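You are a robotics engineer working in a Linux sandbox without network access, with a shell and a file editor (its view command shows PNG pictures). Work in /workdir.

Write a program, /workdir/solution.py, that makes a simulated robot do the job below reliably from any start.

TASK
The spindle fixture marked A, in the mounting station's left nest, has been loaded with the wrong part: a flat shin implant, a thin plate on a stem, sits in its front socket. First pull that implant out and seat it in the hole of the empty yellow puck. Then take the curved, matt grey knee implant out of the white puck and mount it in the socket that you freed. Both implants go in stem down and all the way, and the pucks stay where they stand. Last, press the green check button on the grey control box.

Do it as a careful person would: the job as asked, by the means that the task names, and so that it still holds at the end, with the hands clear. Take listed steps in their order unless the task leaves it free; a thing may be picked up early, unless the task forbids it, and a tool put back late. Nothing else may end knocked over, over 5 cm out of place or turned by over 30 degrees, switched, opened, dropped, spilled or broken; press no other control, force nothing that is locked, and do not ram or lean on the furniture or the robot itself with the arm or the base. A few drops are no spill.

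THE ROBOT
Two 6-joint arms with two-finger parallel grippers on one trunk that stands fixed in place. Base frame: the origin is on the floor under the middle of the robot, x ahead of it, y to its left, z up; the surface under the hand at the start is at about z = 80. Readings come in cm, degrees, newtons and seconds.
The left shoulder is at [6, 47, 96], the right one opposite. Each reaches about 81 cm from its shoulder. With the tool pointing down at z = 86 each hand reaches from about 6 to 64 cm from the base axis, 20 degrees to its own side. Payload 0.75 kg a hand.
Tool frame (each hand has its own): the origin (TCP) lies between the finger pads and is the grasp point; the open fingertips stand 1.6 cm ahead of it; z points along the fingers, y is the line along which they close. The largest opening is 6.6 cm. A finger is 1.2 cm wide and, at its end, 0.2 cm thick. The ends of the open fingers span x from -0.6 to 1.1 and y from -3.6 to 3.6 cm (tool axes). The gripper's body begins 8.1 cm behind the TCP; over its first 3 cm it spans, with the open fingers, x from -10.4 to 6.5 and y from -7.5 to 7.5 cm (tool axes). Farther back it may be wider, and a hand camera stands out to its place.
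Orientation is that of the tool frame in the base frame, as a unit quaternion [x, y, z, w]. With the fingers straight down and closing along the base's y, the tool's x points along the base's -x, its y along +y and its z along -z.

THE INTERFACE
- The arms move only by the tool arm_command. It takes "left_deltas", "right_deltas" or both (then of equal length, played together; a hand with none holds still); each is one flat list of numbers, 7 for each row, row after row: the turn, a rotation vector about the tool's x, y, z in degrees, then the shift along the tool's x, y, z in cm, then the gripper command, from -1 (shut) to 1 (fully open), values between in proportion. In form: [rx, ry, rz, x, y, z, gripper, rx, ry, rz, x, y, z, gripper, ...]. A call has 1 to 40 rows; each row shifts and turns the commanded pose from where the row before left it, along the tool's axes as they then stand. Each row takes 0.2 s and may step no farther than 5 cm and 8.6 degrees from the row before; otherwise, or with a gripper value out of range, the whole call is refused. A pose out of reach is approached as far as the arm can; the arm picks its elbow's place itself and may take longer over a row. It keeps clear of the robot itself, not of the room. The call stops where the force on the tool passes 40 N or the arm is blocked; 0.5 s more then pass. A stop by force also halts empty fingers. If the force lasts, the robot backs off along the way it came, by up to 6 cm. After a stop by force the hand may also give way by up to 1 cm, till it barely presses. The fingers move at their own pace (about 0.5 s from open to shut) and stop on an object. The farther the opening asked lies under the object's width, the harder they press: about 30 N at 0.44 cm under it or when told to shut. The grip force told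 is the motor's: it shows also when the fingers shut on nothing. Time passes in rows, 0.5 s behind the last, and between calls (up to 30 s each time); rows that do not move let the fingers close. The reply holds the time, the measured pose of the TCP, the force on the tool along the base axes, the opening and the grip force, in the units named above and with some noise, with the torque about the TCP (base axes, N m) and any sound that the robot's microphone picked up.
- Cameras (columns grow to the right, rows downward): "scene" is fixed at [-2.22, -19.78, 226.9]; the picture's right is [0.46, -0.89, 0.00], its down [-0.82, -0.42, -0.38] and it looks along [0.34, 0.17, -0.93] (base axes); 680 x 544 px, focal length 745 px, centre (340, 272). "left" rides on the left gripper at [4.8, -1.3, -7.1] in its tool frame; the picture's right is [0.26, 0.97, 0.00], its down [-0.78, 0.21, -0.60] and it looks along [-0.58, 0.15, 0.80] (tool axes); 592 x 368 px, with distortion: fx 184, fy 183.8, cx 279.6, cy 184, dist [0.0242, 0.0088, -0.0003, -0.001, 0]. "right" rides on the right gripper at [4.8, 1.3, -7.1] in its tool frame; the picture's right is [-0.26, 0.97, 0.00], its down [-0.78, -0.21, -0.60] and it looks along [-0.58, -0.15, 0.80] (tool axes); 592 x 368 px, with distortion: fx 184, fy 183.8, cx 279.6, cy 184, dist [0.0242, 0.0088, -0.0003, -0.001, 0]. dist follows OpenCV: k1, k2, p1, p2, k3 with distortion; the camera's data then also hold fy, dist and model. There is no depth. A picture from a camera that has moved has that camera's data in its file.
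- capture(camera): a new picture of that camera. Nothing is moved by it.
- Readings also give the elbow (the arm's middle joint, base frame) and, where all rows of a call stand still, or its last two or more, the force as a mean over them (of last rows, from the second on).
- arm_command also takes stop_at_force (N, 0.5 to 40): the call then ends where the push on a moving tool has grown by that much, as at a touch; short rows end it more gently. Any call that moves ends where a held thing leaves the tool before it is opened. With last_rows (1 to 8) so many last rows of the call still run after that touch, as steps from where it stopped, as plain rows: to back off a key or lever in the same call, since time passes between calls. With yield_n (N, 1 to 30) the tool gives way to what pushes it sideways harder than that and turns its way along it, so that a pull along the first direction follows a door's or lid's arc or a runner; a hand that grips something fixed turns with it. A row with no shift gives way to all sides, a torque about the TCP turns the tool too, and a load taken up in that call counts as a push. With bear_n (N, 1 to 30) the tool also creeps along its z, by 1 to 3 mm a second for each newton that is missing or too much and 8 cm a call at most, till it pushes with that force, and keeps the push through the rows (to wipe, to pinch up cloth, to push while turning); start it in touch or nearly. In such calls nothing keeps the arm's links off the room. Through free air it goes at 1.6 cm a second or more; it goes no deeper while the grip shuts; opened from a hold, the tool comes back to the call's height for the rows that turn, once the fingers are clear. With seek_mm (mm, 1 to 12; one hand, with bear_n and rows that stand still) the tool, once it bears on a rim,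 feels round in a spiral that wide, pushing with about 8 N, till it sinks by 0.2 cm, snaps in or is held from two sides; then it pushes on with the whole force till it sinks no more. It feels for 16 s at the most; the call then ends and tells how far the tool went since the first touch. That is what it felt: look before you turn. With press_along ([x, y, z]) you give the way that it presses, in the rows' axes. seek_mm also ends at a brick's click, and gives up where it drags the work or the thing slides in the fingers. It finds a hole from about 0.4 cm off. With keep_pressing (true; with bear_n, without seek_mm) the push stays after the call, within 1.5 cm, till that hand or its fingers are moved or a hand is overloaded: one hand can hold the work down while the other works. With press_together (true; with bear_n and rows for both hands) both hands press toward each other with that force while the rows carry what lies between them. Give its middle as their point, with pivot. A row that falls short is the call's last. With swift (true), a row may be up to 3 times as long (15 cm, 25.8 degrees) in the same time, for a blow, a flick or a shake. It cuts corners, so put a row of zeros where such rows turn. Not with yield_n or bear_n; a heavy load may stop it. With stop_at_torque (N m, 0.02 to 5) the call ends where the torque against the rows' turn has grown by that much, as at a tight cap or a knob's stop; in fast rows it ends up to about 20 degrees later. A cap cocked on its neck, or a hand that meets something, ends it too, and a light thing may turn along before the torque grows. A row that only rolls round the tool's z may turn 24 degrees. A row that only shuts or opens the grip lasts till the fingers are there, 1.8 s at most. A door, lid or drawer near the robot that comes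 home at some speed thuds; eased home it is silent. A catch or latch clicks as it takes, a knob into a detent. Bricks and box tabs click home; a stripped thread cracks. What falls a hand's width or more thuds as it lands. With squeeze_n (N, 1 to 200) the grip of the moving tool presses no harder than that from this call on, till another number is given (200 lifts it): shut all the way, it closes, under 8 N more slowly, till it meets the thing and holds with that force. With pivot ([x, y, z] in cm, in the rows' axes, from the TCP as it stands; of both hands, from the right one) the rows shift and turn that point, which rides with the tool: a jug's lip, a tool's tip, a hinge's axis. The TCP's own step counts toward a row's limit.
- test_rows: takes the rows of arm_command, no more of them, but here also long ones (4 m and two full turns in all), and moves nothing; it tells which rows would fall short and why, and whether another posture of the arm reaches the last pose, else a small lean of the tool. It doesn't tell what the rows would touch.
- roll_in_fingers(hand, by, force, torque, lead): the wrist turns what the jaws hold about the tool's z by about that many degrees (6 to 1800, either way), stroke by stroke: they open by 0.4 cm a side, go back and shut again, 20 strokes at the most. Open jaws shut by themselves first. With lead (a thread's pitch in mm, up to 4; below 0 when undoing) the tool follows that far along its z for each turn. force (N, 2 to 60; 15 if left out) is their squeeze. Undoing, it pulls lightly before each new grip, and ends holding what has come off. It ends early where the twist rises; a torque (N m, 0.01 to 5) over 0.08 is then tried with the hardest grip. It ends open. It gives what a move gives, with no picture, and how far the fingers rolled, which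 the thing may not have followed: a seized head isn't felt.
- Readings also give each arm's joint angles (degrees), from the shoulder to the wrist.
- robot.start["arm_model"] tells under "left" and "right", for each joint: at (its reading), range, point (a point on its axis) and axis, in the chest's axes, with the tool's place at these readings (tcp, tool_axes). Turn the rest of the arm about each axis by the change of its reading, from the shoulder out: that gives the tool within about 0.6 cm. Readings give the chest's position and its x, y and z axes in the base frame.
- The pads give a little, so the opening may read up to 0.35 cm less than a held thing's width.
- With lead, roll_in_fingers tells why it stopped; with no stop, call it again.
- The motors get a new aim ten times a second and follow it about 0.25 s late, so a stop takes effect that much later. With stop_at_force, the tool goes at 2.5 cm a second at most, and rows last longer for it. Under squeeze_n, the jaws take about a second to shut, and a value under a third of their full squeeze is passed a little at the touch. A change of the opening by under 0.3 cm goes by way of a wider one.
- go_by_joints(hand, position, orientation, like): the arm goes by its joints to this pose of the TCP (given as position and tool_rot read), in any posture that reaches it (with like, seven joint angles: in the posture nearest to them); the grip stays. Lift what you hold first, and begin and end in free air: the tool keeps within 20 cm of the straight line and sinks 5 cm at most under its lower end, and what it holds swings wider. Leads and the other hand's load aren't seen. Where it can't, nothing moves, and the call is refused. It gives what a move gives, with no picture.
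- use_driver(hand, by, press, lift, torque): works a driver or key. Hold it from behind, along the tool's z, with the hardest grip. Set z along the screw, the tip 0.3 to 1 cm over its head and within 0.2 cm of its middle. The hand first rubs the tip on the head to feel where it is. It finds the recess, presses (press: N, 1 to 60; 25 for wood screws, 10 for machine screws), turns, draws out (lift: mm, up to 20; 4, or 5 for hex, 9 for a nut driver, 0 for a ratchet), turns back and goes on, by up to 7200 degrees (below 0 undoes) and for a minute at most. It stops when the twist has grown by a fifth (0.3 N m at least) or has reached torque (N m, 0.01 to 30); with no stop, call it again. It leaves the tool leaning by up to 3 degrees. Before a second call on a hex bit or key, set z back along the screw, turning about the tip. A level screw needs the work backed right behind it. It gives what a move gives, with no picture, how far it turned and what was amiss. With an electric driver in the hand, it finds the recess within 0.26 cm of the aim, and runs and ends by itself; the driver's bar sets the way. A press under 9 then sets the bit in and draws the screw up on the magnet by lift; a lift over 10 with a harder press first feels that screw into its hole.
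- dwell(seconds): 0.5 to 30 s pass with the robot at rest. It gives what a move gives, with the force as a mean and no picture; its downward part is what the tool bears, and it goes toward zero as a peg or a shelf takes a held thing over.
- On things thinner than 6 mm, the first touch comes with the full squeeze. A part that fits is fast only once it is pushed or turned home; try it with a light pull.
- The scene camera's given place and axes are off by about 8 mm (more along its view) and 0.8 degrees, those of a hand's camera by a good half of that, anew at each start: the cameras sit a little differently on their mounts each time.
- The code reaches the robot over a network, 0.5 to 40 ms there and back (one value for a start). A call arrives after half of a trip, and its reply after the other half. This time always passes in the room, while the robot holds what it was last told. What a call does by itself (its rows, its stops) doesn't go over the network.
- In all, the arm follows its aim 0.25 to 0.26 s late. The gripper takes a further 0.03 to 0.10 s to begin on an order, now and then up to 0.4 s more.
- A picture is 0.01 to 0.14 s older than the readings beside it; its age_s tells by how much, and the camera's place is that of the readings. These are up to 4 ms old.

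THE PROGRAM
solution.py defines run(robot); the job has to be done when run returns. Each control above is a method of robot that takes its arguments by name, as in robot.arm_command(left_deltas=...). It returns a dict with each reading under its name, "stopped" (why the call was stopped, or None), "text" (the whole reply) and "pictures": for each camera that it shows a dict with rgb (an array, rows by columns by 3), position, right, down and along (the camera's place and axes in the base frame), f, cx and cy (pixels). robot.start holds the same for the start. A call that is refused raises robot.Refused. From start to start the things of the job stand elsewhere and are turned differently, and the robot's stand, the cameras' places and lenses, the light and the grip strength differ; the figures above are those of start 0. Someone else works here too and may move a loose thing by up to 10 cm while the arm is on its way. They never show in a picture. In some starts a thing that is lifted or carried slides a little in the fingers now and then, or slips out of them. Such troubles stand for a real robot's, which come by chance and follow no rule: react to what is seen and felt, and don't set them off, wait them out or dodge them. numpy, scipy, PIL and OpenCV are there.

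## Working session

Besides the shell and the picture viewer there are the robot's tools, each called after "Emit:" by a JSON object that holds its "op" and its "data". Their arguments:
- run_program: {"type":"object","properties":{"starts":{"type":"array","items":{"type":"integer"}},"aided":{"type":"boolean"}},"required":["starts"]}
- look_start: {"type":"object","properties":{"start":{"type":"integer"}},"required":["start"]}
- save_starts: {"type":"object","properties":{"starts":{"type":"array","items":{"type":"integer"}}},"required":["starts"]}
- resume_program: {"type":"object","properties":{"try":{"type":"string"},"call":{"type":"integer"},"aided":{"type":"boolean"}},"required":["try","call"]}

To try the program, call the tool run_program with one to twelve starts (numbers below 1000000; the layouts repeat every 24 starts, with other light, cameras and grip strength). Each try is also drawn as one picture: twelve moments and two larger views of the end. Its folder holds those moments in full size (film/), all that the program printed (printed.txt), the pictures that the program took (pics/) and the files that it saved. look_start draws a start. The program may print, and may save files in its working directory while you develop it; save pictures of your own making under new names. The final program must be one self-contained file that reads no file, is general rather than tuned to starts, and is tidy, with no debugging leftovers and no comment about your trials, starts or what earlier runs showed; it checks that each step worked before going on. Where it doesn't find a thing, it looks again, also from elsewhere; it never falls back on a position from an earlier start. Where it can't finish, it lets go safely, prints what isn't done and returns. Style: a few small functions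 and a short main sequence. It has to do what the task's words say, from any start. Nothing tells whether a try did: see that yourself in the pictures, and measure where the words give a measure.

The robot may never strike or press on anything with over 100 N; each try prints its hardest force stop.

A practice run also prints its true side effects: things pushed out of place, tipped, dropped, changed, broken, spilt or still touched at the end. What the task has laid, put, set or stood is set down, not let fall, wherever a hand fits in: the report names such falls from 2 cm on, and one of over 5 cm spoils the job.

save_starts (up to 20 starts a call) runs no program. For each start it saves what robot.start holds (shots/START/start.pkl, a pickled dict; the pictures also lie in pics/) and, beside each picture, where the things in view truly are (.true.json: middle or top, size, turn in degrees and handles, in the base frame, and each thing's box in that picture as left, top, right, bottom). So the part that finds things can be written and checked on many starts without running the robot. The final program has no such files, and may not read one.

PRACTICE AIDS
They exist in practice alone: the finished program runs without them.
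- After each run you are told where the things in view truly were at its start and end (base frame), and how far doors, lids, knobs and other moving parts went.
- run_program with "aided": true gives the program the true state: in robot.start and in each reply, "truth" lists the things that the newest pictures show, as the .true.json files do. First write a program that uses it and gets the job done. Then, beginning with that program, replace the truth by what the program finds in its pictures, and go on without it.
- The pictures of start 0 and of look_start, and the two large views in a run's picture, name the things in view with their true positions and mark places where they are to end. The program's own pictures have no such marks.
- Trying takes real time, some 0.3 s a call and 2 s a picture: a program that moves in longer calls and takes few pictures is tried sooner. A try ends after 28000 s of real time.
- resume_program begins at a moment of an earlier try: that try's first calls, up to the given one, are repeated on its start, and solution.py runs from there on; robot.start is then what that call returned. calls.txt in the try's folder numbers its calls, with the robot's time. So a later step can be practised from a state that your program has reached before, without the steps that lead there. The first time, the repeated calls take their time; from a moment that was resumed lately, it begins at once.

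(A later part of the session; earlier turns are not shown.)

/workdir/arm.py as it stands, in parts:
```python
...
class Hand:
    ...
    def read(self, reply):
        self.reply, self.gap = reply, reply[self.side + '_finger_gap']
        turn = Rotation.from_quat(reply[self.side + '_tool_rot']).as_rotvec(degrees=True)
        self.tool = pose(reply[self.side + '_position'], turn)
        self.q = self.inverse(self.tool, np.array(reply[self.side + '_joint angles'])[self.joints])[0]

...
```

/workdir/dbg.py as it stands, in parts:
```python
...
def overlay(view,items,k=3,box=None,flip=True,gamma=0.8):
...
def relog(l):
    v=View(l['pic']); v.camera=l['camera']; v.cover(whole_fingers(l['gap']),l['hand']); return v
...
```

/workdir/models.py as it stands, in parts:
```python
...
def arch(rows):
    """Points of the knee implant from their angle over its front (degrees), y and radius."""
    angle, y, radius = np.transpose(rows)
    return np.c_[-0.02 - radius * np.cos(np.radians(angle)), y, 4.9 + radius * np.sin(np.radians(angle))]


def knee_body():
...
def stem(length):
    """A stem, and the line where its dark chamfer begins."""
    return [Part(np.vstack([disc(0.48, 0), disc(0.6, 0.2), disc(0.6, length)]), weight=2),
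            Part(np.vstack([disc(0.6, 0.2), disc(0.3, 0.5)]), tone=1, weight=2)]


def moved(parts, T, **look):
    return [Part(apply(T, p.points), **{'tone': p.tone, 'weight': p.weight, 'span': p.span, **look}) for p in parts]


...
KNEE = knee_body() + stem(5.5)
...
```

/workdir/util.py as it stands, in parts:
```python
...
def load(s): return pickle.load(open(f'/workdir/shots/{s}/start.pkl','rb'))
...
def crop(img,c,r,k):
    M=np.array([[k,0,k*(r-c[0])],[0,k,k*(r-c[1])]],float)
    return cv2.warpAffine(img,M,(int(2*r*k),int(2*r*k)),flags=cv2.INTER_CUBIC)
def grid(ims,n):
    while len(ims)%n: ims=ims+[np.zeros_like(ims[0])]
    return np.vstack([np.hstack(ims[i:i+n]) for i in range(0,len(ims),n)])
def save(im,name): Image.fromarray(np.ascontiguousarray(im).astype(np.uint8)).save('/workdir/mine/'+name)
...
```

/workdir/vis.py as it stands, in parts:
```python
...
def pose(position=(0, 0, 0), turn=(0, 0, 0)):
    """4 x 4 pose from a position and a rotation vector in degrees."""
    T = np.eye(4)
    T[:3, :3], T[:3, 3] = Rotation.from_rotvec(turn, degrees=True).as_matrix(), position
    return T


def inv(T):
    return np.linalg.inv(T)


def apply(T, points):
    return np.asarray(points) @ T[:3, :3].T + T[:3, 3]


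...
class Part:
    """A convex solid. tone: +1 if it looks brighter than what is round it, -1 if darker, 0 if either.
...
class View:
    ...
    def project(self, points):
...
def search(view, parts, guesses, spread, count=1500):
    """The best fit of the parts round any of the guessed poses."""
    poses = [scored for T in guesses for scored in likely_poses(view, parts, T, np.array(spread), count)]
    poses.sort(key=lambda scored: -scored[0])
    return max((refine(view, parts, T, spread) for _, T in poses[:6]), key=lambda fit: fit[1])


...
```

View /workdir/mine/a.png

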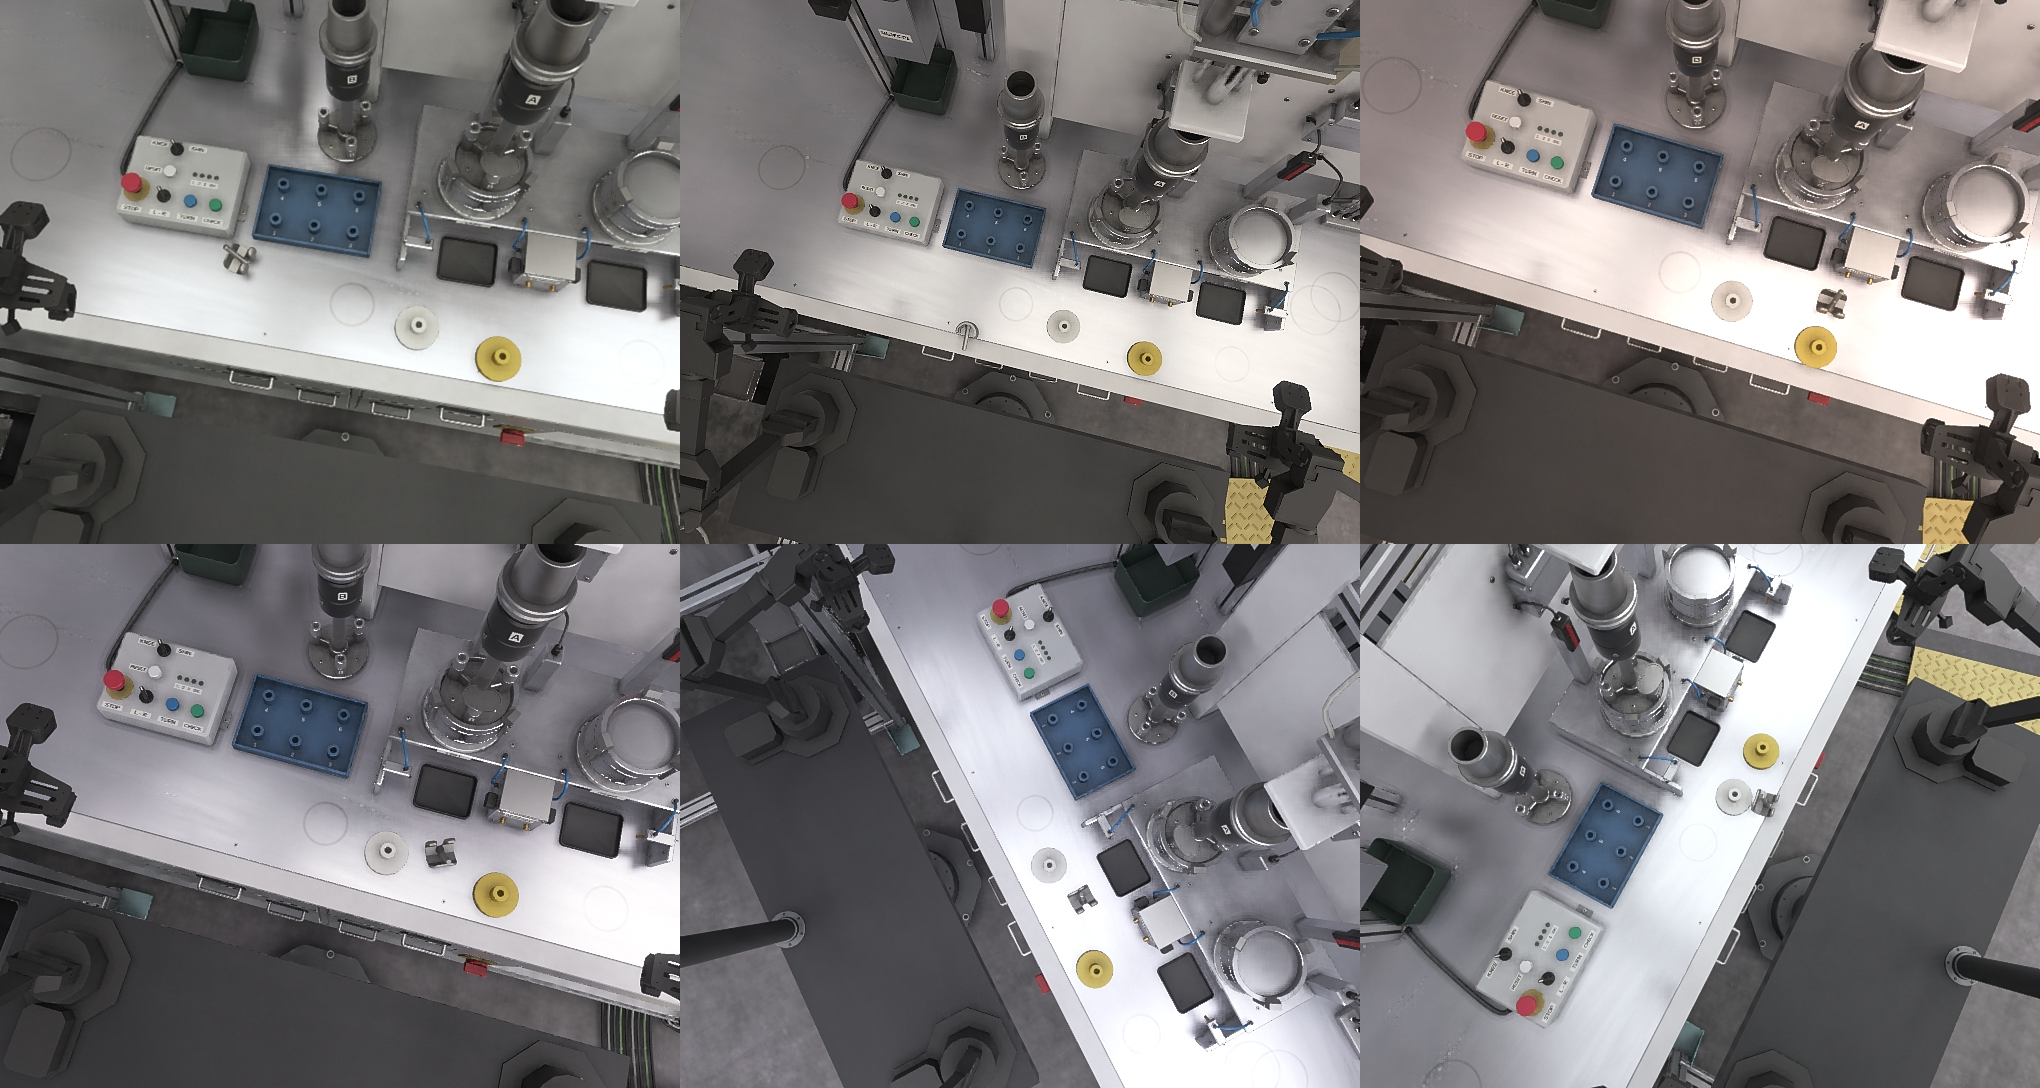

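```bash
cd /workdir; cat > t41.py <<'EOF'
from dbg import *
ims=[]
for s in (1,2,5,11,12,16):
    L=pickle.load(open(f'runs/049_start{s}/log.pkl','rb'))
    for l in L:
        if 'fallen' in l:
            t=[x for x in l['truth'] if 'knee' in x['name']][0]
            v=relog(l); c=v.project(np.array(t['centre']))
            im=crop(l['pic']['rgb'],c,50,3.2); ims.append(im)
            print(s,l['fallen'],c.round(),np.linalg.norm(v.camera[:3,3]-t['centre']).round(1),t['centre'],t['yaw'],t['tilt'])
save(grid(ims,4),'a.png')
EOF
python t41.py
```

```text
1 (0, 60, 14) [269.  98.] 20.5 [52.4, 28.9, 83.7] -13.0 149
1 (0, 60, 9) [281. 126.] 15.7 [52.4, 28.9, 83.7] -13.0 149
1 (15, 70, 8) [277. 130.] 14.8 [52.4, 28.9, 83.7] -13.0 149
1 (-15, 50, 8) [284. 104.] 14.6 [52.4, 28.9, 83.7] -13.0 149
2 (0, 60, 14) [274.  98.] 22.1 [35.2, 13.8, 83.0] 27.0 90
2 (0, 60, 9) [275. 115.] 17.4 [35.2, 13.8, 83.0] 27.0 90
2 (15, 70, 8) [284. 121.] 16.2 [35.2, 13.8, 83.0] 27.0 90
2 (-15, 50, 8) [261. 105.] 16.2 [35.2, 13.8, 83.0] 27.0 90
5 (0, 60, 14) [285. 102.] 21.6 [50.2, -31.3, 83.7] -91.0 149
5 (0, 60, 9) [281. 123.] 16.9 [50.2, -31.3, 83.7] -91.0 149
5 (15, 70, 8) [280. 124.] 15.7 [50.2, -31.3, 83.7] -91.0 149
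5 (-15, 50, 8) [287. 136.] 16.4 [50.2, -31.3, 83.7] -91.0 149
11 (0, 60, 14) [281. 102.] 20.6 [46.2, -17.3, 83.7] 114.0 149
11 (0, 60, 9) [285. 125.] 15.7 [46.2, -17.3, 83.7] 114.0 149
11 (15, 70, 8) [286. 128.] 14.6 [46.2, -17.3, 83.7] 114.0 149
11 (-15, 50, 8) [272. 130.] 14.9 [46.2, -17.3, 83.7] 114.0 149
12 (0, 60, 14) [274. 103.] 20.6 [47.3, -26.6, 83.8] 2.0 161
12 (0, 60, 9) [283. 121.] 15.8 [47.3, -26.6, 83.8] 2.0 161
12 (15, 70, 8) [285. 129.] 15.0 [47.3, -26.6, 83.8] 2.0 161
12 (-15, 50, 8) [265. 137.] 15.6 [47.3, -26.6, 83.8] 2.0 161
16 (0, 60, 14) [284. 105.] 20.3 [37.2, -13.1, 83.8] -82.0 161
16 (0, 60, 9) [282. 120.] 15.6 [37.2, -13.1, 83.8] -82.0 161
16 (15, 70, 8) [288. 122.] 14.5 [37.2, -13.1, 83.8] -82.0 161
16 (-15, 50, 8) [263. 141.] 15.2 [37.2, -13.1, 83.8] -82.0 161
```

View /workdir/mine/a.png

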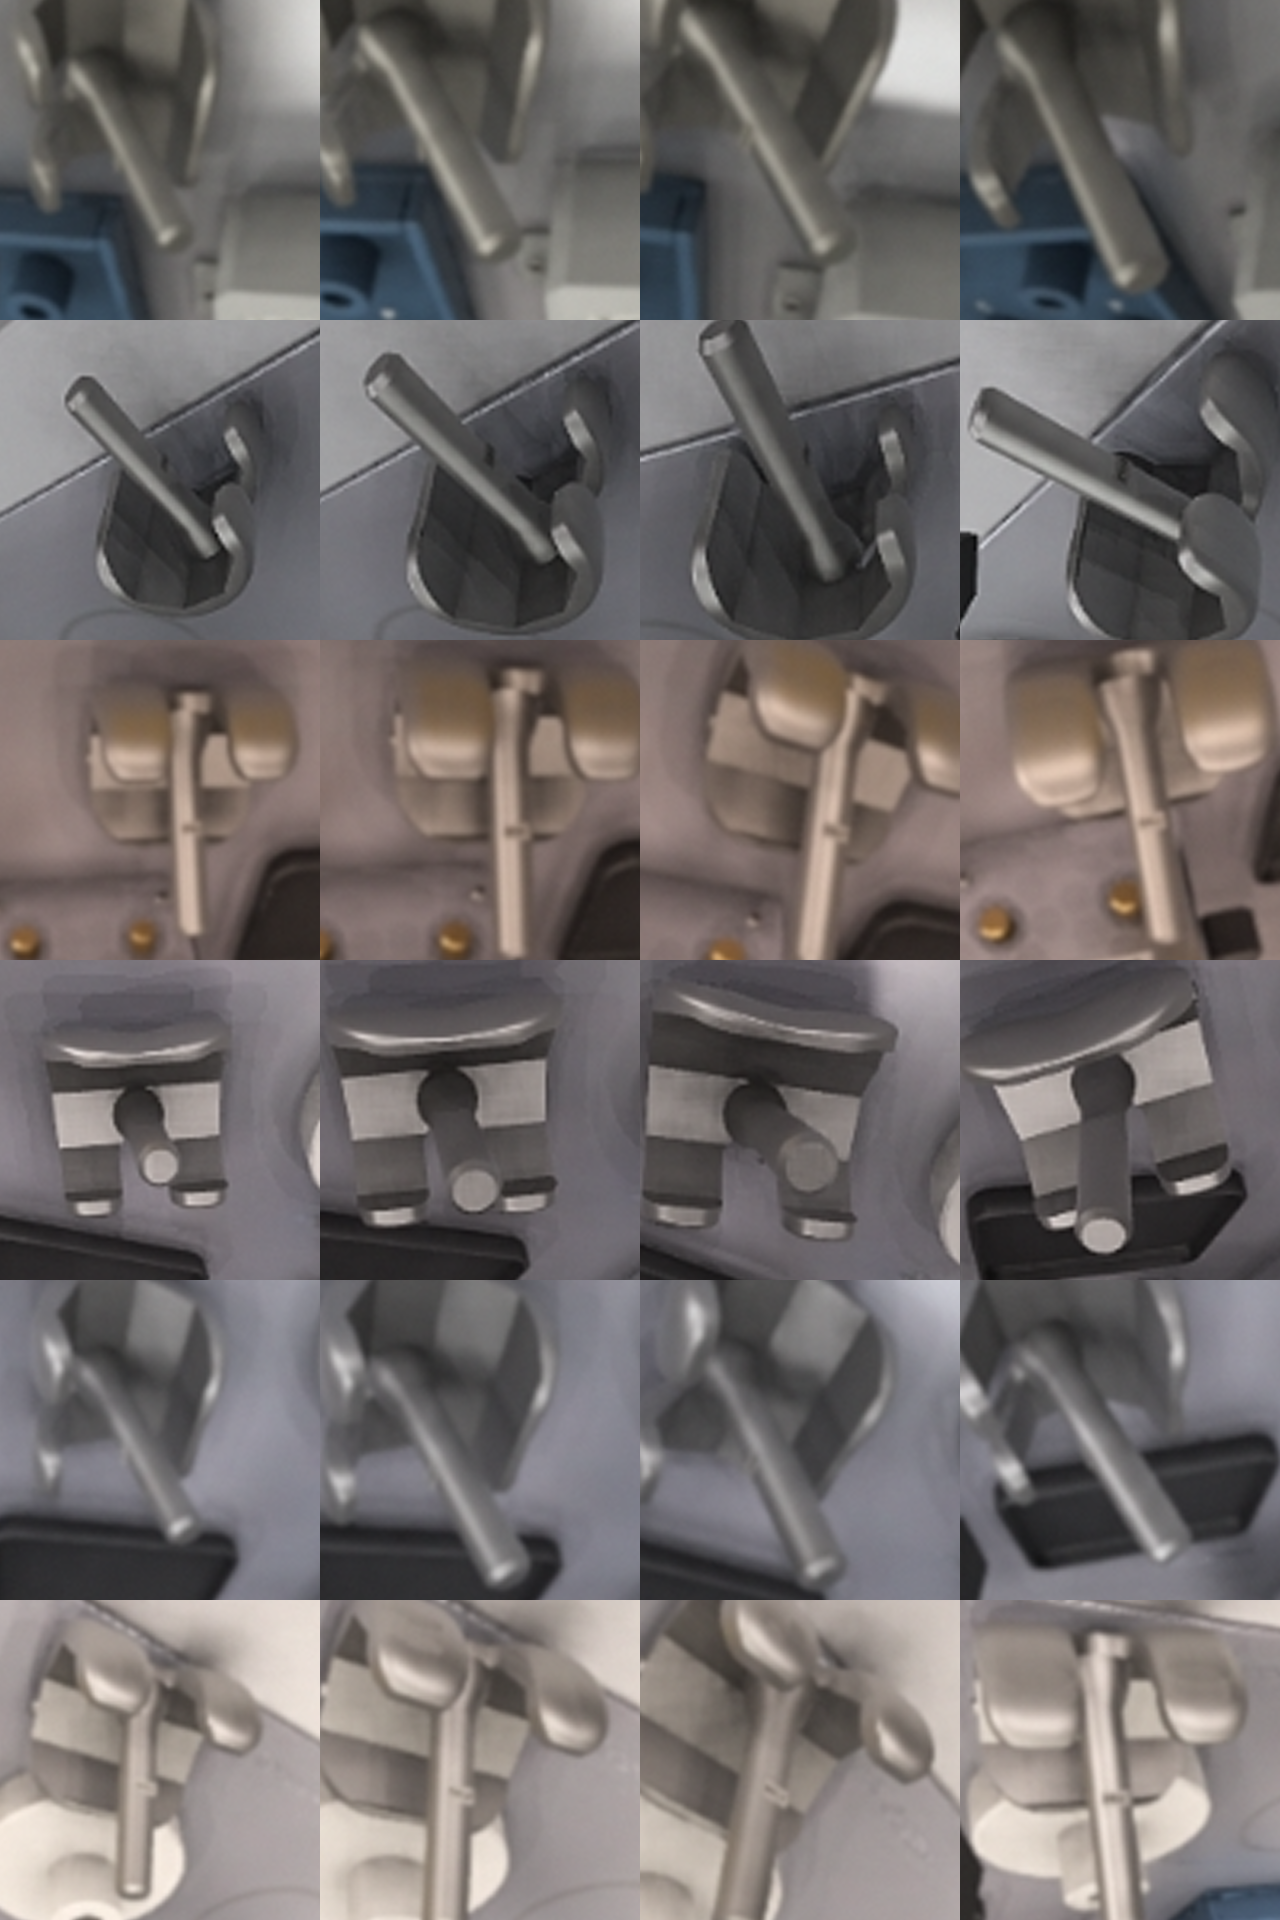

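```bash
cd /workdir; cat > t42.py <<'EOF'
from dbg import *
import time
CENTRE=pose([0,0,4.9])
rests=[pose(turn=[0,t,0])@inv(CENTRE) for t in (155,-155,117,-117)]+[pose(turn=[t,0,0])@inv(CENTRE) for t in (90,-90)]
shapes=[moved(KNEE,r) for r in rests]
rng=np.random.default_rng(1)
ims=[]
for s in (1,2,5,11,12,16):
    L=pickle.load(open(f'runs/049_start{s}/log.pkl','rb'))
    for l in L:
        if 'fallen' in l:
            t=[x for x in l['truth'] if 'knee' in x['name']][0]
            v=relog(l); c=np.r_[np.array(t['centre'][:2])+rng.uniform(-1,1,2),82.9]
            t0=time.process_time()
            fits=[search(v,p,[pose(c,[0,0,y]) for y in range(0,360,30)],[1.3,1.3,0.4,1,4,8],4000) for p in shapes]
            k=int(np.argmax([f[1] for f in fits])); T=fits[k][0]@rests[k]
            print(s,l['fallen'],np.round([f[1] for f in fits],2),k,apply(T,[0,0,3.75]),'tilt',np.degrees(np.arccos(T[2,2])).round(),'yaw',np.degrees(np.arctan2(T[1,1],T[0,1])).round(),'|',t['centre'],t['yaw'],t['tilt'],round(time.process_time()-t0,1))
            ims.append(overlay(v,[(KNEE,T)],2.5,(330,330),flip=False))
save(grid(ims,4),'a.png')
EOF
python t42.py
```

```text
1 (0, 60, 14) [0.49 0.53 0.39 0.42 0.53 0.47] 1 [52.36 28.06 83.4 ] tilt 150.0 yaw 166.0 | [52.4, 28.9, 83.7] -13.0 149 16.6
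1 (0, 60, 9) [0.49 0.55 0.45 0.45 0.53 0.41] 1 [52.11 27.88 83.03] tilt 148.0 yaw 160.0 | [52.4, 28.9, 83.7] -13.0 149 15.7
1 (15, 70, 8) [0.48 0.48 0.43 0.45 0.38 0.46] 0 [49.36 30.82 84.34] tilt 146.0 yaw 101.0 | [52.4, 28.9, 83.7] -13.0 149 14.3
1 (-15, 50, 8) [0.64 0.65 0.44 0.42 0.43 0.45] 1 [51.75 28.2  83.58] tilt 148.0 yaw 167.0 | [52.4, 28.9, 83.7] -13.0 149 16.2
2 (0, 60, 14) [0.45 0.42 0.49 0.39 0.67 0.65] 4 [35.45 13.53 82.35] tilt 88.0 yaw -119.0 | [35.2, 13.8, 83.0] 27.0 90 15.4
2 (0, 60, 9) [0.36 0.42 0.52 0.52 0.71 0.59] 4 [35.2 13.8 82.8] tilt 89.0 yaw 144.0 | [35.2, 13.8, 83.0] 27.0 90 12.9
2 (15, 70, 8) [0.43 0.43 0.52 0.44 0.7  0.61] 4 [34.94 13.64 83.01] tilt 92.0 yaw -45.0 | [35.2, 13.8, 83.0] 27.0 90 14.8
2 (-15, 50, 8) [0.39 0.41 0.46 0.46 0.71 0.64] 4 [35.42 13.56 82.97] tilt 90.0 yaw -87.0 | [35.2, 13.8, 83.0] 27.0 90 14.9
5 (0, 60, 14) [0.46 0.49 0.5  0.58 0.47 0.45] 3 [ 52.41 -29.82  83.08] tilt 122.0 yaw 97.0 | [50.2, -31.3, 83.7] -91.0 149 15.3
5 (0, 60, 9) [0.47 0.51 0.47 0.51 0.48 0.46] 3 [ 49.52 -30.57  82.83] tilt 124.0 yaw -78.0 | [50.2, -31.3, 83.7] -91.0 149 15.5
5 (15, 70, 8) [0.57 0.51 0.46 0.49 0.52 0.38] 0 [ 50.85 -33.17  83.13] tilt 146.0 yaw 91.0 | [50.2, -31.3, 83.7] -91.0 149 14.7
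5 (-15, 50, 8) [0.61 0.63 0.62 0.53 0.46 0.51] 1 [ 50.46 -30.59  83.88] tilt 150.0 yaw 88.0 | [50.2, -31.3, 83.7] -91.0 149 14.0
11 (0, 60, 14) [0.63 0.64 0.53 0.57 0.5  0.56] 1 [ 46.63 -17.66  83.91] tilt 148.0 yaw -66.0 | [46.2, -17.3, 83.7] 114.0 149 13.1
11 (0, 60, 9) [0.67 0.62 0.57 0.59 0.45 0.51] 0 [ 46.79 -17.71  83.63] tilt 149.0 yaw 113.0 | [46.2, -17.3, 83.7] 114.0 149 15.0
11 (15, 70, 8) [0.62 0.61 0.4  0.43 0.44 0.44] 0 [ 46.91 -17.57  83.55] tilt 150.0 yaw 114.0 | [46.2, -17.3, 83.7] 114.0 149 14.3
11 (-15, 50, 8) [0.75 0.67 0.56 0.57 0.53 0.53] 0 [ 46.53 -17.7   83.77] tilt 152.0 yaw 112.0 | [46.2, -17.3, 83.7] 114.0 149 12.4
12 (0, 60, 14) [0.48 0.54 0.45 0.48 0.51 0.55] 5 [ 48.18 -27.    83.59] tilt 90.0 yaw 125.0 | [47.3, -26.6, 83.8] 2.0 161 13.8
12 (0, 60, 9) [0.51 0.51 0.5  0.5  0.46 0.49] 0 [ 50.19 -26.06  83.08] tilt 159.0 yaw 78.0 | [47.3, -26.6, 83.8] 2.0 161 14.1
12 (15, 70, 8) [0.56 0.69 0.43 0.5  0.36 0.45] 1 [ 48.02 -27.13  83.81] tilt 161.0 yaw -176.0 | [47.3, -26.6, 83.8] 2.0 161 14.9
12 (-15, 50, 8) [0.6  0.58 0.51 0.52 0.47 0.45] 0 [ 48.9  -26.6   83.76] tilt 147.0 yaw 70.0 | [47.3, -26.6, 83.8] 2.0 161 13.9
16 (0, 60, 14) [0.64 0.72 0.49 0.52 0.46 0.55] 1 [ 38.45 -13.05  83.62] tilt 157.0 yaw 98.0 | [37.2, -13.1, 83.8] -82.0 161 13.7
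16 (0, 60, 9) [0.63 0.74 0.45 0.53 0.58 0.45] 1 [ 38.27 -13.31  83.97] tilt 160.0 yaw 98.0 | [37.2, -13.1, 83.8] -82.0 161 13.8
16 (15, 70, 8) [0.61 0.68 0.47 0.54 0.47 0.45] 1 [ 38.32 -13.22  84.  ] tilt 161.0 yaw 99.0 | [37.2, -13.1, 83.8] -82.0 161 12.2
16 (-15, 50, 8) [0.54 0.63 0.55 0.57 0.51 0.53] 1 [ 38.65 -12.96  83.91] tilt 158.0 yaw 100.0 | [37.2, -13.1, 83.8] -82.0 161 12.4
```

View /workdir/mine/a.png

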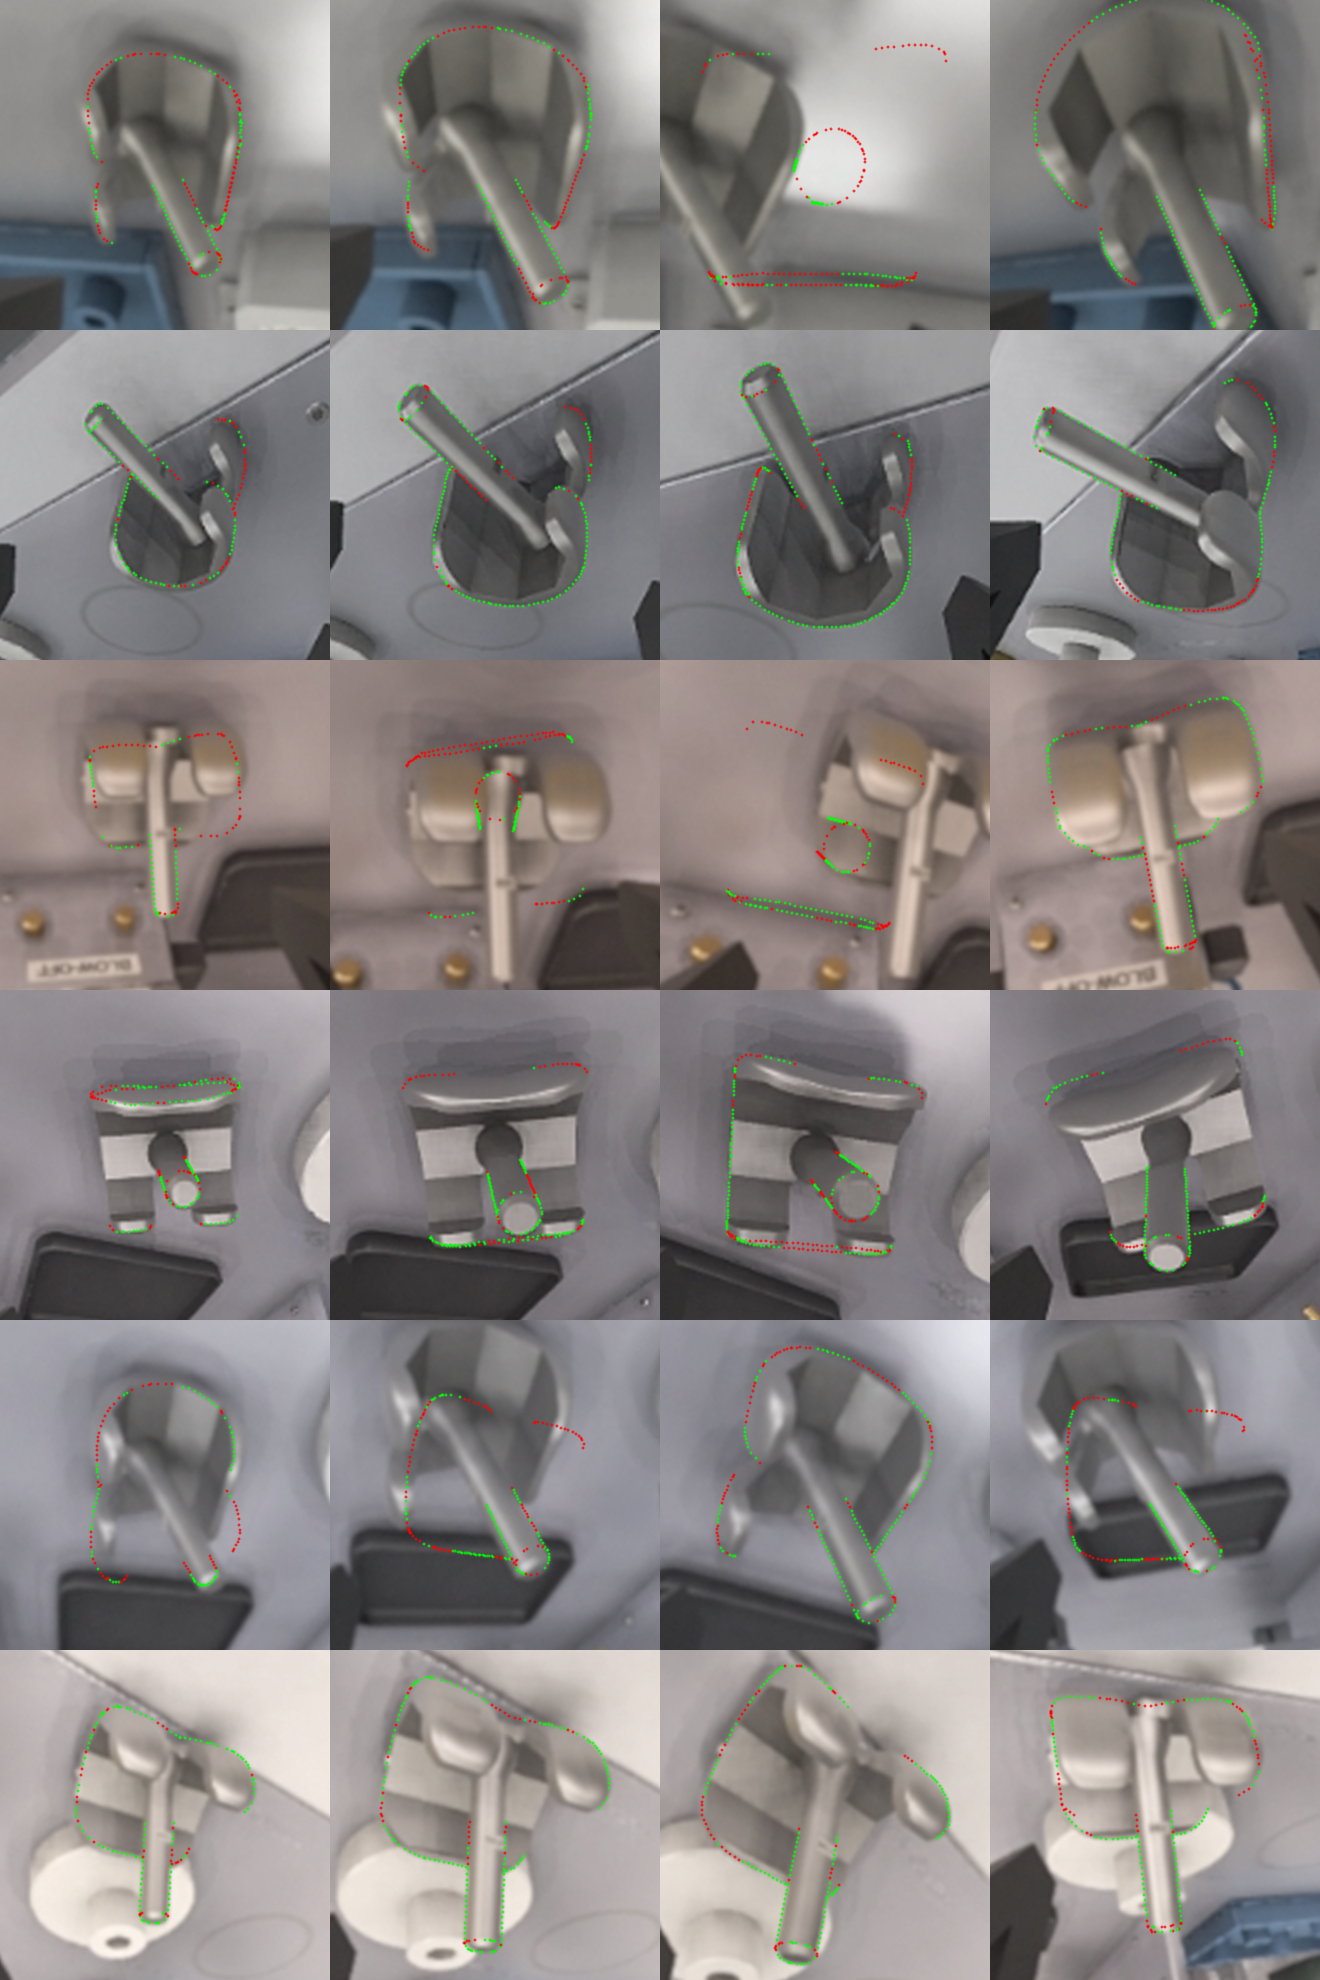

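```bash
cd /workdir; cat > t43.py <<'EOF'
from dbg import *
CENTRE=pose([0,0,4.9])
def fit(s,j):
    L=pickle.load(open(f'runs/049_start{s}/log.pkl','rb')); l=[l for l in L if 'fallen' in l][j]
    t=[x for x in l['truth'] if 'knee' in x['name']][0]; v=relog(l)
    if t['tilt']>100:
        rest=pose(turn=[0,-t['tilt'],0])@inv(CENTRE); G=pose(t['centre'],[0,0,t['yaw']-90]); G=G@pose(-apply(rest,[0,0,3.75]))
        best=max((search(v,moved(KNEE,rest),[G@pose(turn=[0,0,a])],[0.5,0.5,0.4,1,1,2],6000) for a in (0,180)),key=lambda f:f[1])
    else:
        rest=pose(turn=[90,0,0])@inv(CENTRE)
        best=search(v,moved(KNEE,rest),[pose(np.r_[t['centre'][:2],82.9],[0,0,y]) for y in range(0,360,30)],[1.3,1.3,0.4,1,4,8],4000)
    return v,best[0]@rest,best[1]
def plane(v,T,O,U,V,w=4,h=4,k=60):
    a,b=np.meshgrid(np.arange(-w*k,w*k)/k,-np.arange(-h*k,h*k)/k)
    m=v.project(apply(T,np.array(O)+a[...,None]*U+b[...,None]*V)).astype(np.float32)
    im=cv2.remap(v.rgb,m,None,cv2.INTER_CUBIC); im=np.clip(255*((im-im.min())/(im.max()-im.min()))**0.8,0,255).astype(np.uint8)
    for i in range(-w,w+1):
        for j in range(-h,h+1): cv2.circle(im,((w+i)*k,(h+j)*k),2 if i or j else 4,(255,0,0),-1)
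    return im
if __name__=='__main__':
    ims=[]
    for s,j,side in ((1,3,0),(1,1,0),(12,2,0),(12,3,0),(2,1,0),(2,2,0),(2,3,0),(1,2,0)):
        v,T,sh=fit(s,j); eye=apply(inv(T),v.camera[:3,3]); print(s,j,sh,eye)
        ims.append(plane(v,T,[0,np.sign(eye[1])*2.9,5],np.array([1,0,0]),np.array([0,0,1])))
    save(grid(ims,4),'a.png')
EOF
python t43.py
```

```text
1 3 0.3289456751090932 [ 0.96 12.03 -4.61]
1 1 0.3642600875656684 [ 4.17 12.81 -5.34]
12 2 0.6996112763390783 [ 7.97  8.94 -5.59]
12 3 0.5973248475472033 [ 3.44 14.55 -4.2 ]
2 1 0.7135086795207453 [ 9.18 12.5  -4.43]
2 2 0.6985598245521963 [ 6.03 12.67 -4.19]
2 3 0.7124268241845184 [12.71  8.97 -1.66]
1 2 0.4003814366053041 [ 9.05 10.03 -5.49]
```

View /workdir/mine/a.png

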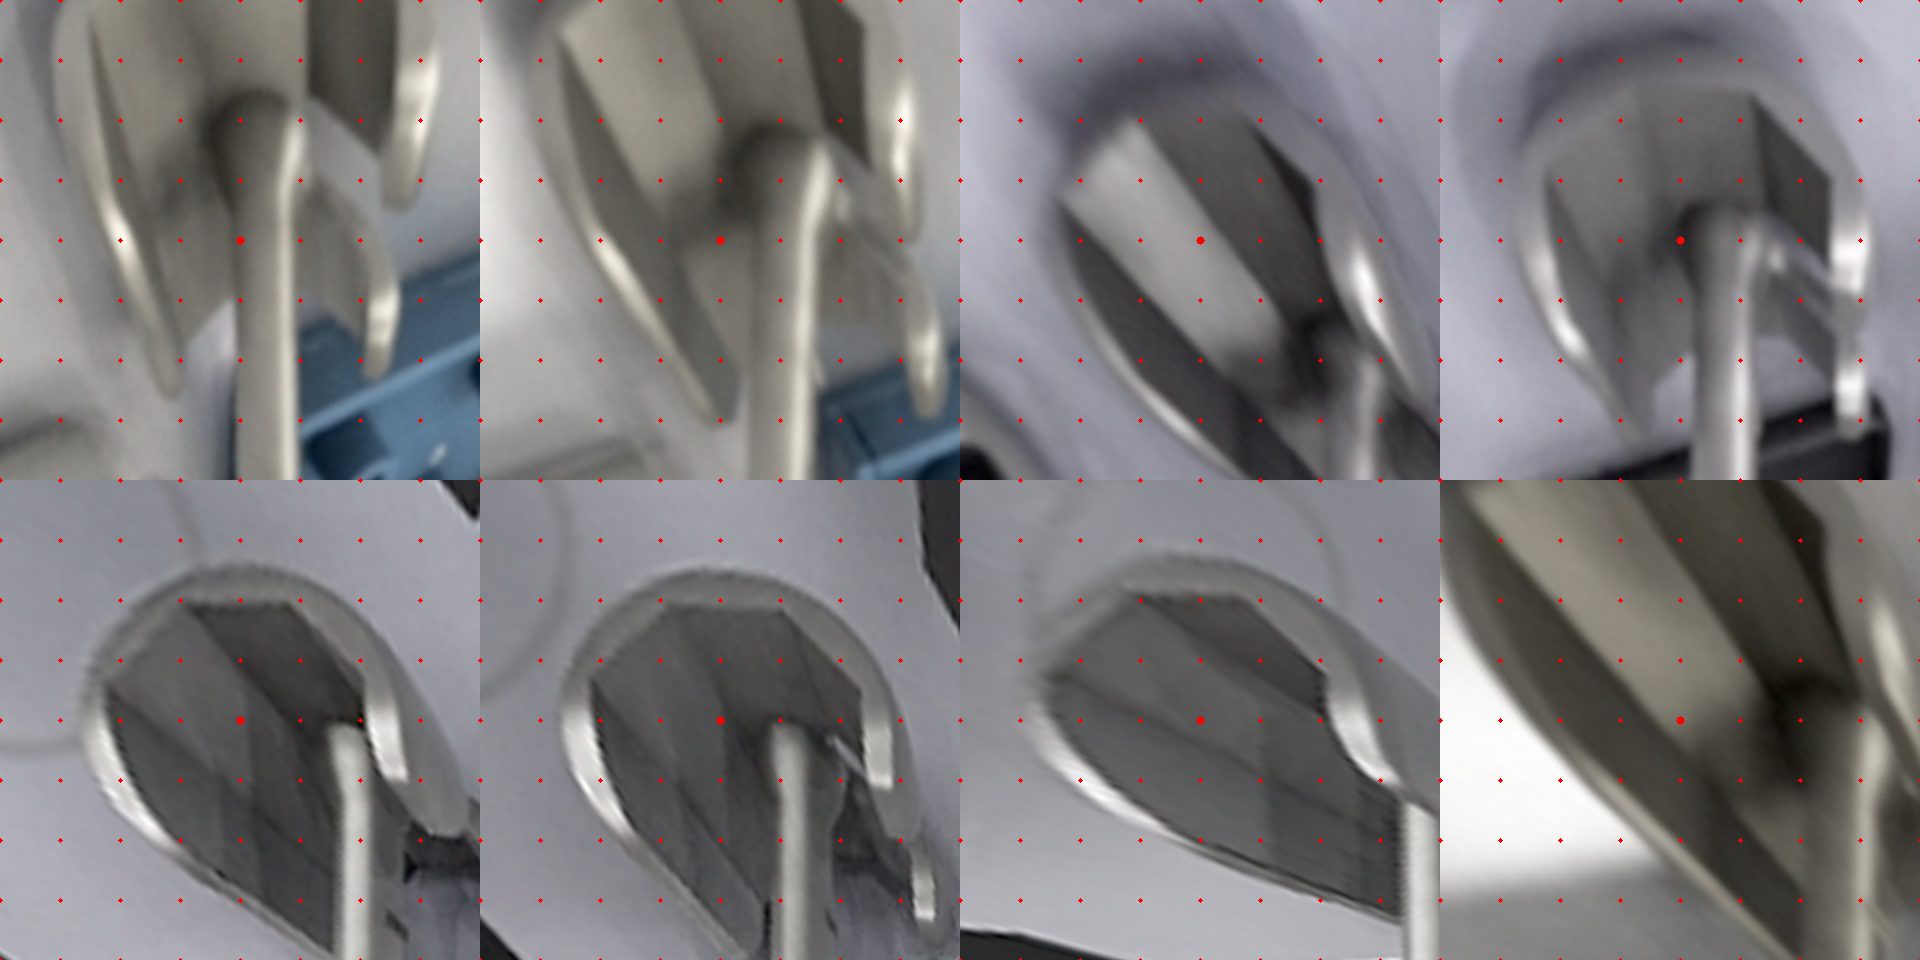

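```bash
cd /workdir; cat > shell.py <<'EOF'
def knee_shell():
    """The arch as hollow facets, for pictures that look into it."""
    outer = np.vstack([part.points for part in knee_body()])
    angle = np.degrees(np.arctan2(outer[:, 0], outer[:, 2] - 4.9)) + 90
    corners, parts = [(-34, 1.36, 2.45), (18, 2.95, 2.3), (66, 2.95, 2.24), (114, 2.95, 2.24), (162, 2.95, 2.3), (198, 2.3, 2.35)], []
    for ends in zip(corners, corners[1:]):
        inner = arch([(a, side * y, r) for a, wide, r in ends for y in (wide, 1.05) for side in (1, -1)])
        facet = np.vstack([inner, outer[(angle > ends[0][0] - 5) & (angle < ends[1][0] + 5)]])
        parts += [Part(facet)] if ends[0][0] < 90 else [Part(facet[side * facet[:, 1] > 1]) for side in (1, -1)]
    return parts
HOLLOW = knee_shell() + stem(6.9)
EOF
cat > t42.py <<'EOF'
from dbg import *
import time, sys
from multiprocessing import Pool
exec(open('shell.py').read())
CENTRE=pose([0,0,4.9])
rests=[pose(turn=[0,t,0])@inv(CENTRE) for t in (-155,117,-117)]+[pose(turn=[t,0,0])@inv(CENTRE) for t in (90,)]
shapes=[moved(HOLLOW,r) for r in rests]
def one(a):
    s,j=a; rng=np.random.default_rng(s*10+j)
    L=pickle.load(open(f'runs/049_start{s}/log.pkl','rb')); l=[l for l in L if 'fallen' in l][j]
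    t=[x for x in l['truth'] if 'knee' in x['name']][0]
    v=relog(l); c=np.r_[np.array(t['centre'][:2])+rng.uniform(-1,1,2),82.9]
    t0=time.process_time()
    fits=[search(v,p,[pose(c,[0,0,y]) for y in range(0,360,20)],[1.3,1.3,0.5,1,4,5],4000) for p in shapes]
    k=int(np.argmax([f[1] for f in fits])); T=fits[k][0]@rests[k]
    print(s,l['fallen'],np.round([f[1] for f in fits],2),k,apply(T,[0,0,3.75]),'tilt',np.degrees(np.arccos(T[2,2])).round(),'yaw',np.degrees(np.arctan2(-T[1,1],-T[0,1])).round(),'|',t['centre'],t['yaw'],t['tilt'],round(time.process_time()-t0,1))
    return overlay(v,[(HOLLOW,T)],2.5,(330,330),flip=False)
with Pool(4) as P: ims=P.map(one,[(s,j) for s in (1,2,5,11,12,16) for j in range(4)])
save(grid(ims,4),'a.png')
EOF
nproc; OMP_NUM_THREADS=1 python t42.py | sort -n
```

```text
2
1 (-15, 50, 8) [0.52 0.34 0.37 0.33] 0 [51.79 28.16 83.54] tilt 148.0 yaw -13.0 | [52.4, 28.9, 83.7] -13.0 149 16.3
1 (0, 60, 14) [0.51 0.37 0.34 0.38] 0 [51.97 28.07 83.65] tilt 148.0 yaw -13.0 | [52.4, 28.9, 83.7] -13.0 149 17.5
1 (0, 60, 9) [0.5  0.33 0.35 0.39] 0 [51.51 27.97 83.5 ] tilt 148.0 yaw -13.0 | [52.4, 28.9, 83.7] -13.0 149 15.8
1 (15, 70, 8) [0.44 0.41 0.33 0.43] 0 [51.64 28.01 83.19] tilt 149.0 yaw -12.0 | [52.4, 28.9, 83.7] -13.0 149 17.5
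2 (-15, 50, 8) [0.33 0.49 0.34 0.6 ] 3 [35.39 13.64 83.07] tilt 90.0 yaw 103.0 | [35.2, 13.8, 83.0] 27.0 90 16.1
2 (0, 60, 14) [0.41 0.42 0.43 0.59] 3 [35.22 13.66 82.88] tilt 88.0 yaw -23.0 | [35.2, 13.8, 83.0] 27.0 90 17.5
2 (0, 60, 9) [0.34 0.41 0.4  0.59] 3 [35.15 13.86 82.86] tilt 91.0 yaw 145.0 | [35.2, 13.8, 83.0] 27.0 90 16.3
2 (15, 70, 8) [0.38 0.4  0.35 0.62] 3 [35.03 13.57 82.86] tilt 89.0 yaw -40.0 | [35.2, 13.8, 83.0] 27.0 90 17.8
5 (-15, 50, 8) [0.47 0.45 0.46 0.45] 0 [ 50.46 -30.59  83.87] tilt 150.0 yaw -91.0 | [50.2, -31.3, 83.7] -91.0 149 16.4
5 (0, 60, 14) [0.45 0.45 0.45 0.41] 2 [ 52.48 -29.78  82.97] tilt 123.0 yaw -84.0 | [50.2, -31.3, 83.7] -91.0 149 16.9
5 (0, 60, 9) [0.42 0.44 0.44 0.39] 1 [ 53.16 -29.21  83.9 ] tilt 122.0 yaw 99.0 | [50.2, -31.3, 83.7] -91.0 149 16.4
5 (15, 70, 8) [0.42 0.45 0.42 0.38] 1 [ 50.98 -28.76  82.84] tilt 120.0 yaw -63.0 | [50.2, -31.3, 83.7] -91.0 149 16.8
11 (-15, 50, 8) [0.63 0.48 0.42 0.43] 0 [ 46.69 -17.68  83.94] tilt 148.0 yaw 114.0 | [46.2, -17.3, 83.7] 114.0 149 17.1
11 (0, 60, 14) [0.66 0.54 0.53 0.42] 0 [ 46.86 -17.54  83.7 ] tilt 148.0 yaw 114.0 | [46.2, -17.3, 83.7] 114.0 149 16.6
11 (0, 60, 9) [0.58 0.41 0.49 0.33] 0 [ 46.58 -17.78  84.05] tilt 150.0 yaw 114.0 | [46.2, -17.3, 83.7] 114.0 149 16.8
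11 (15, 70, 8) [0.61 0.45 0.43 0.4 ] 0 [ 46.78 -17.66  83.84] tilt 148.0 yaw 114.0 | [46.2, -17.3, 83.7] 114.0 149 17.0
12 (-15, 50, 8) [0.53 0.4  0.41 0.36] 0 [ 47.7  -27.05  83.33] tilt 160.0 yaw 2.0 | [47.3, -26.6, 83.8] 2.0 161 15.8
12 (0, 60, 14) [0.52 0.39 0.35 0.51] 0 [ 47.69 -27.28  83.6 ] tilt 161.0 yaw 1.0 | [47.3, -26.6, 83.8] 2.0 161 16.2
12 (0, 60, 9) [0.51 0.39 0.38 0.37] 0 [ 48.06 -27.32  83.81] tilt 161.0 yaw -0.0 | [47.3, -26.6, 83.8] 2.0 161 16.6
12 (15, 70, 8) [0.53 0.35 0.36 0.39] 0 [ 48.01 -27.12  83.81] tilt 161.0 yaw 3.0 | [47.3, -26.6, 83.8] 2.0 161 15.8
16 (-15, 50, 8) [0.53 0.5  0.45 0.44] 0 [ 38.56 -13.01  83.94] tilt 159.0 yaw -83.0 | [37.2, -13.1, 83.8] -82.0 161 15.9
16 (0, 60, 14) [0.62 0.44 0.43 0.42] 0 [ 38.29 -13.26  83.9 ] tilt 161.0 yaw -81.0 | [37.2, -13.1, 83.8] -82.0 161 14.9
16 (0, 60, 9) [0.61 0.43 0.41 0.4 ] 0 [ 38.26 -13.32  83.97] tilt 161.0 yaw -81.0 | [37.2, -13.1, 83.8] -82.0 161 16.6
16 (15, 70, 8) [0.58 0.45 0.4  0.31] 0 [ 38.3  -13.24  84.02] tilt 161.0 yaw -81.0 | [37.2, -13.1, 83.8] -82.0 161 15.7
```

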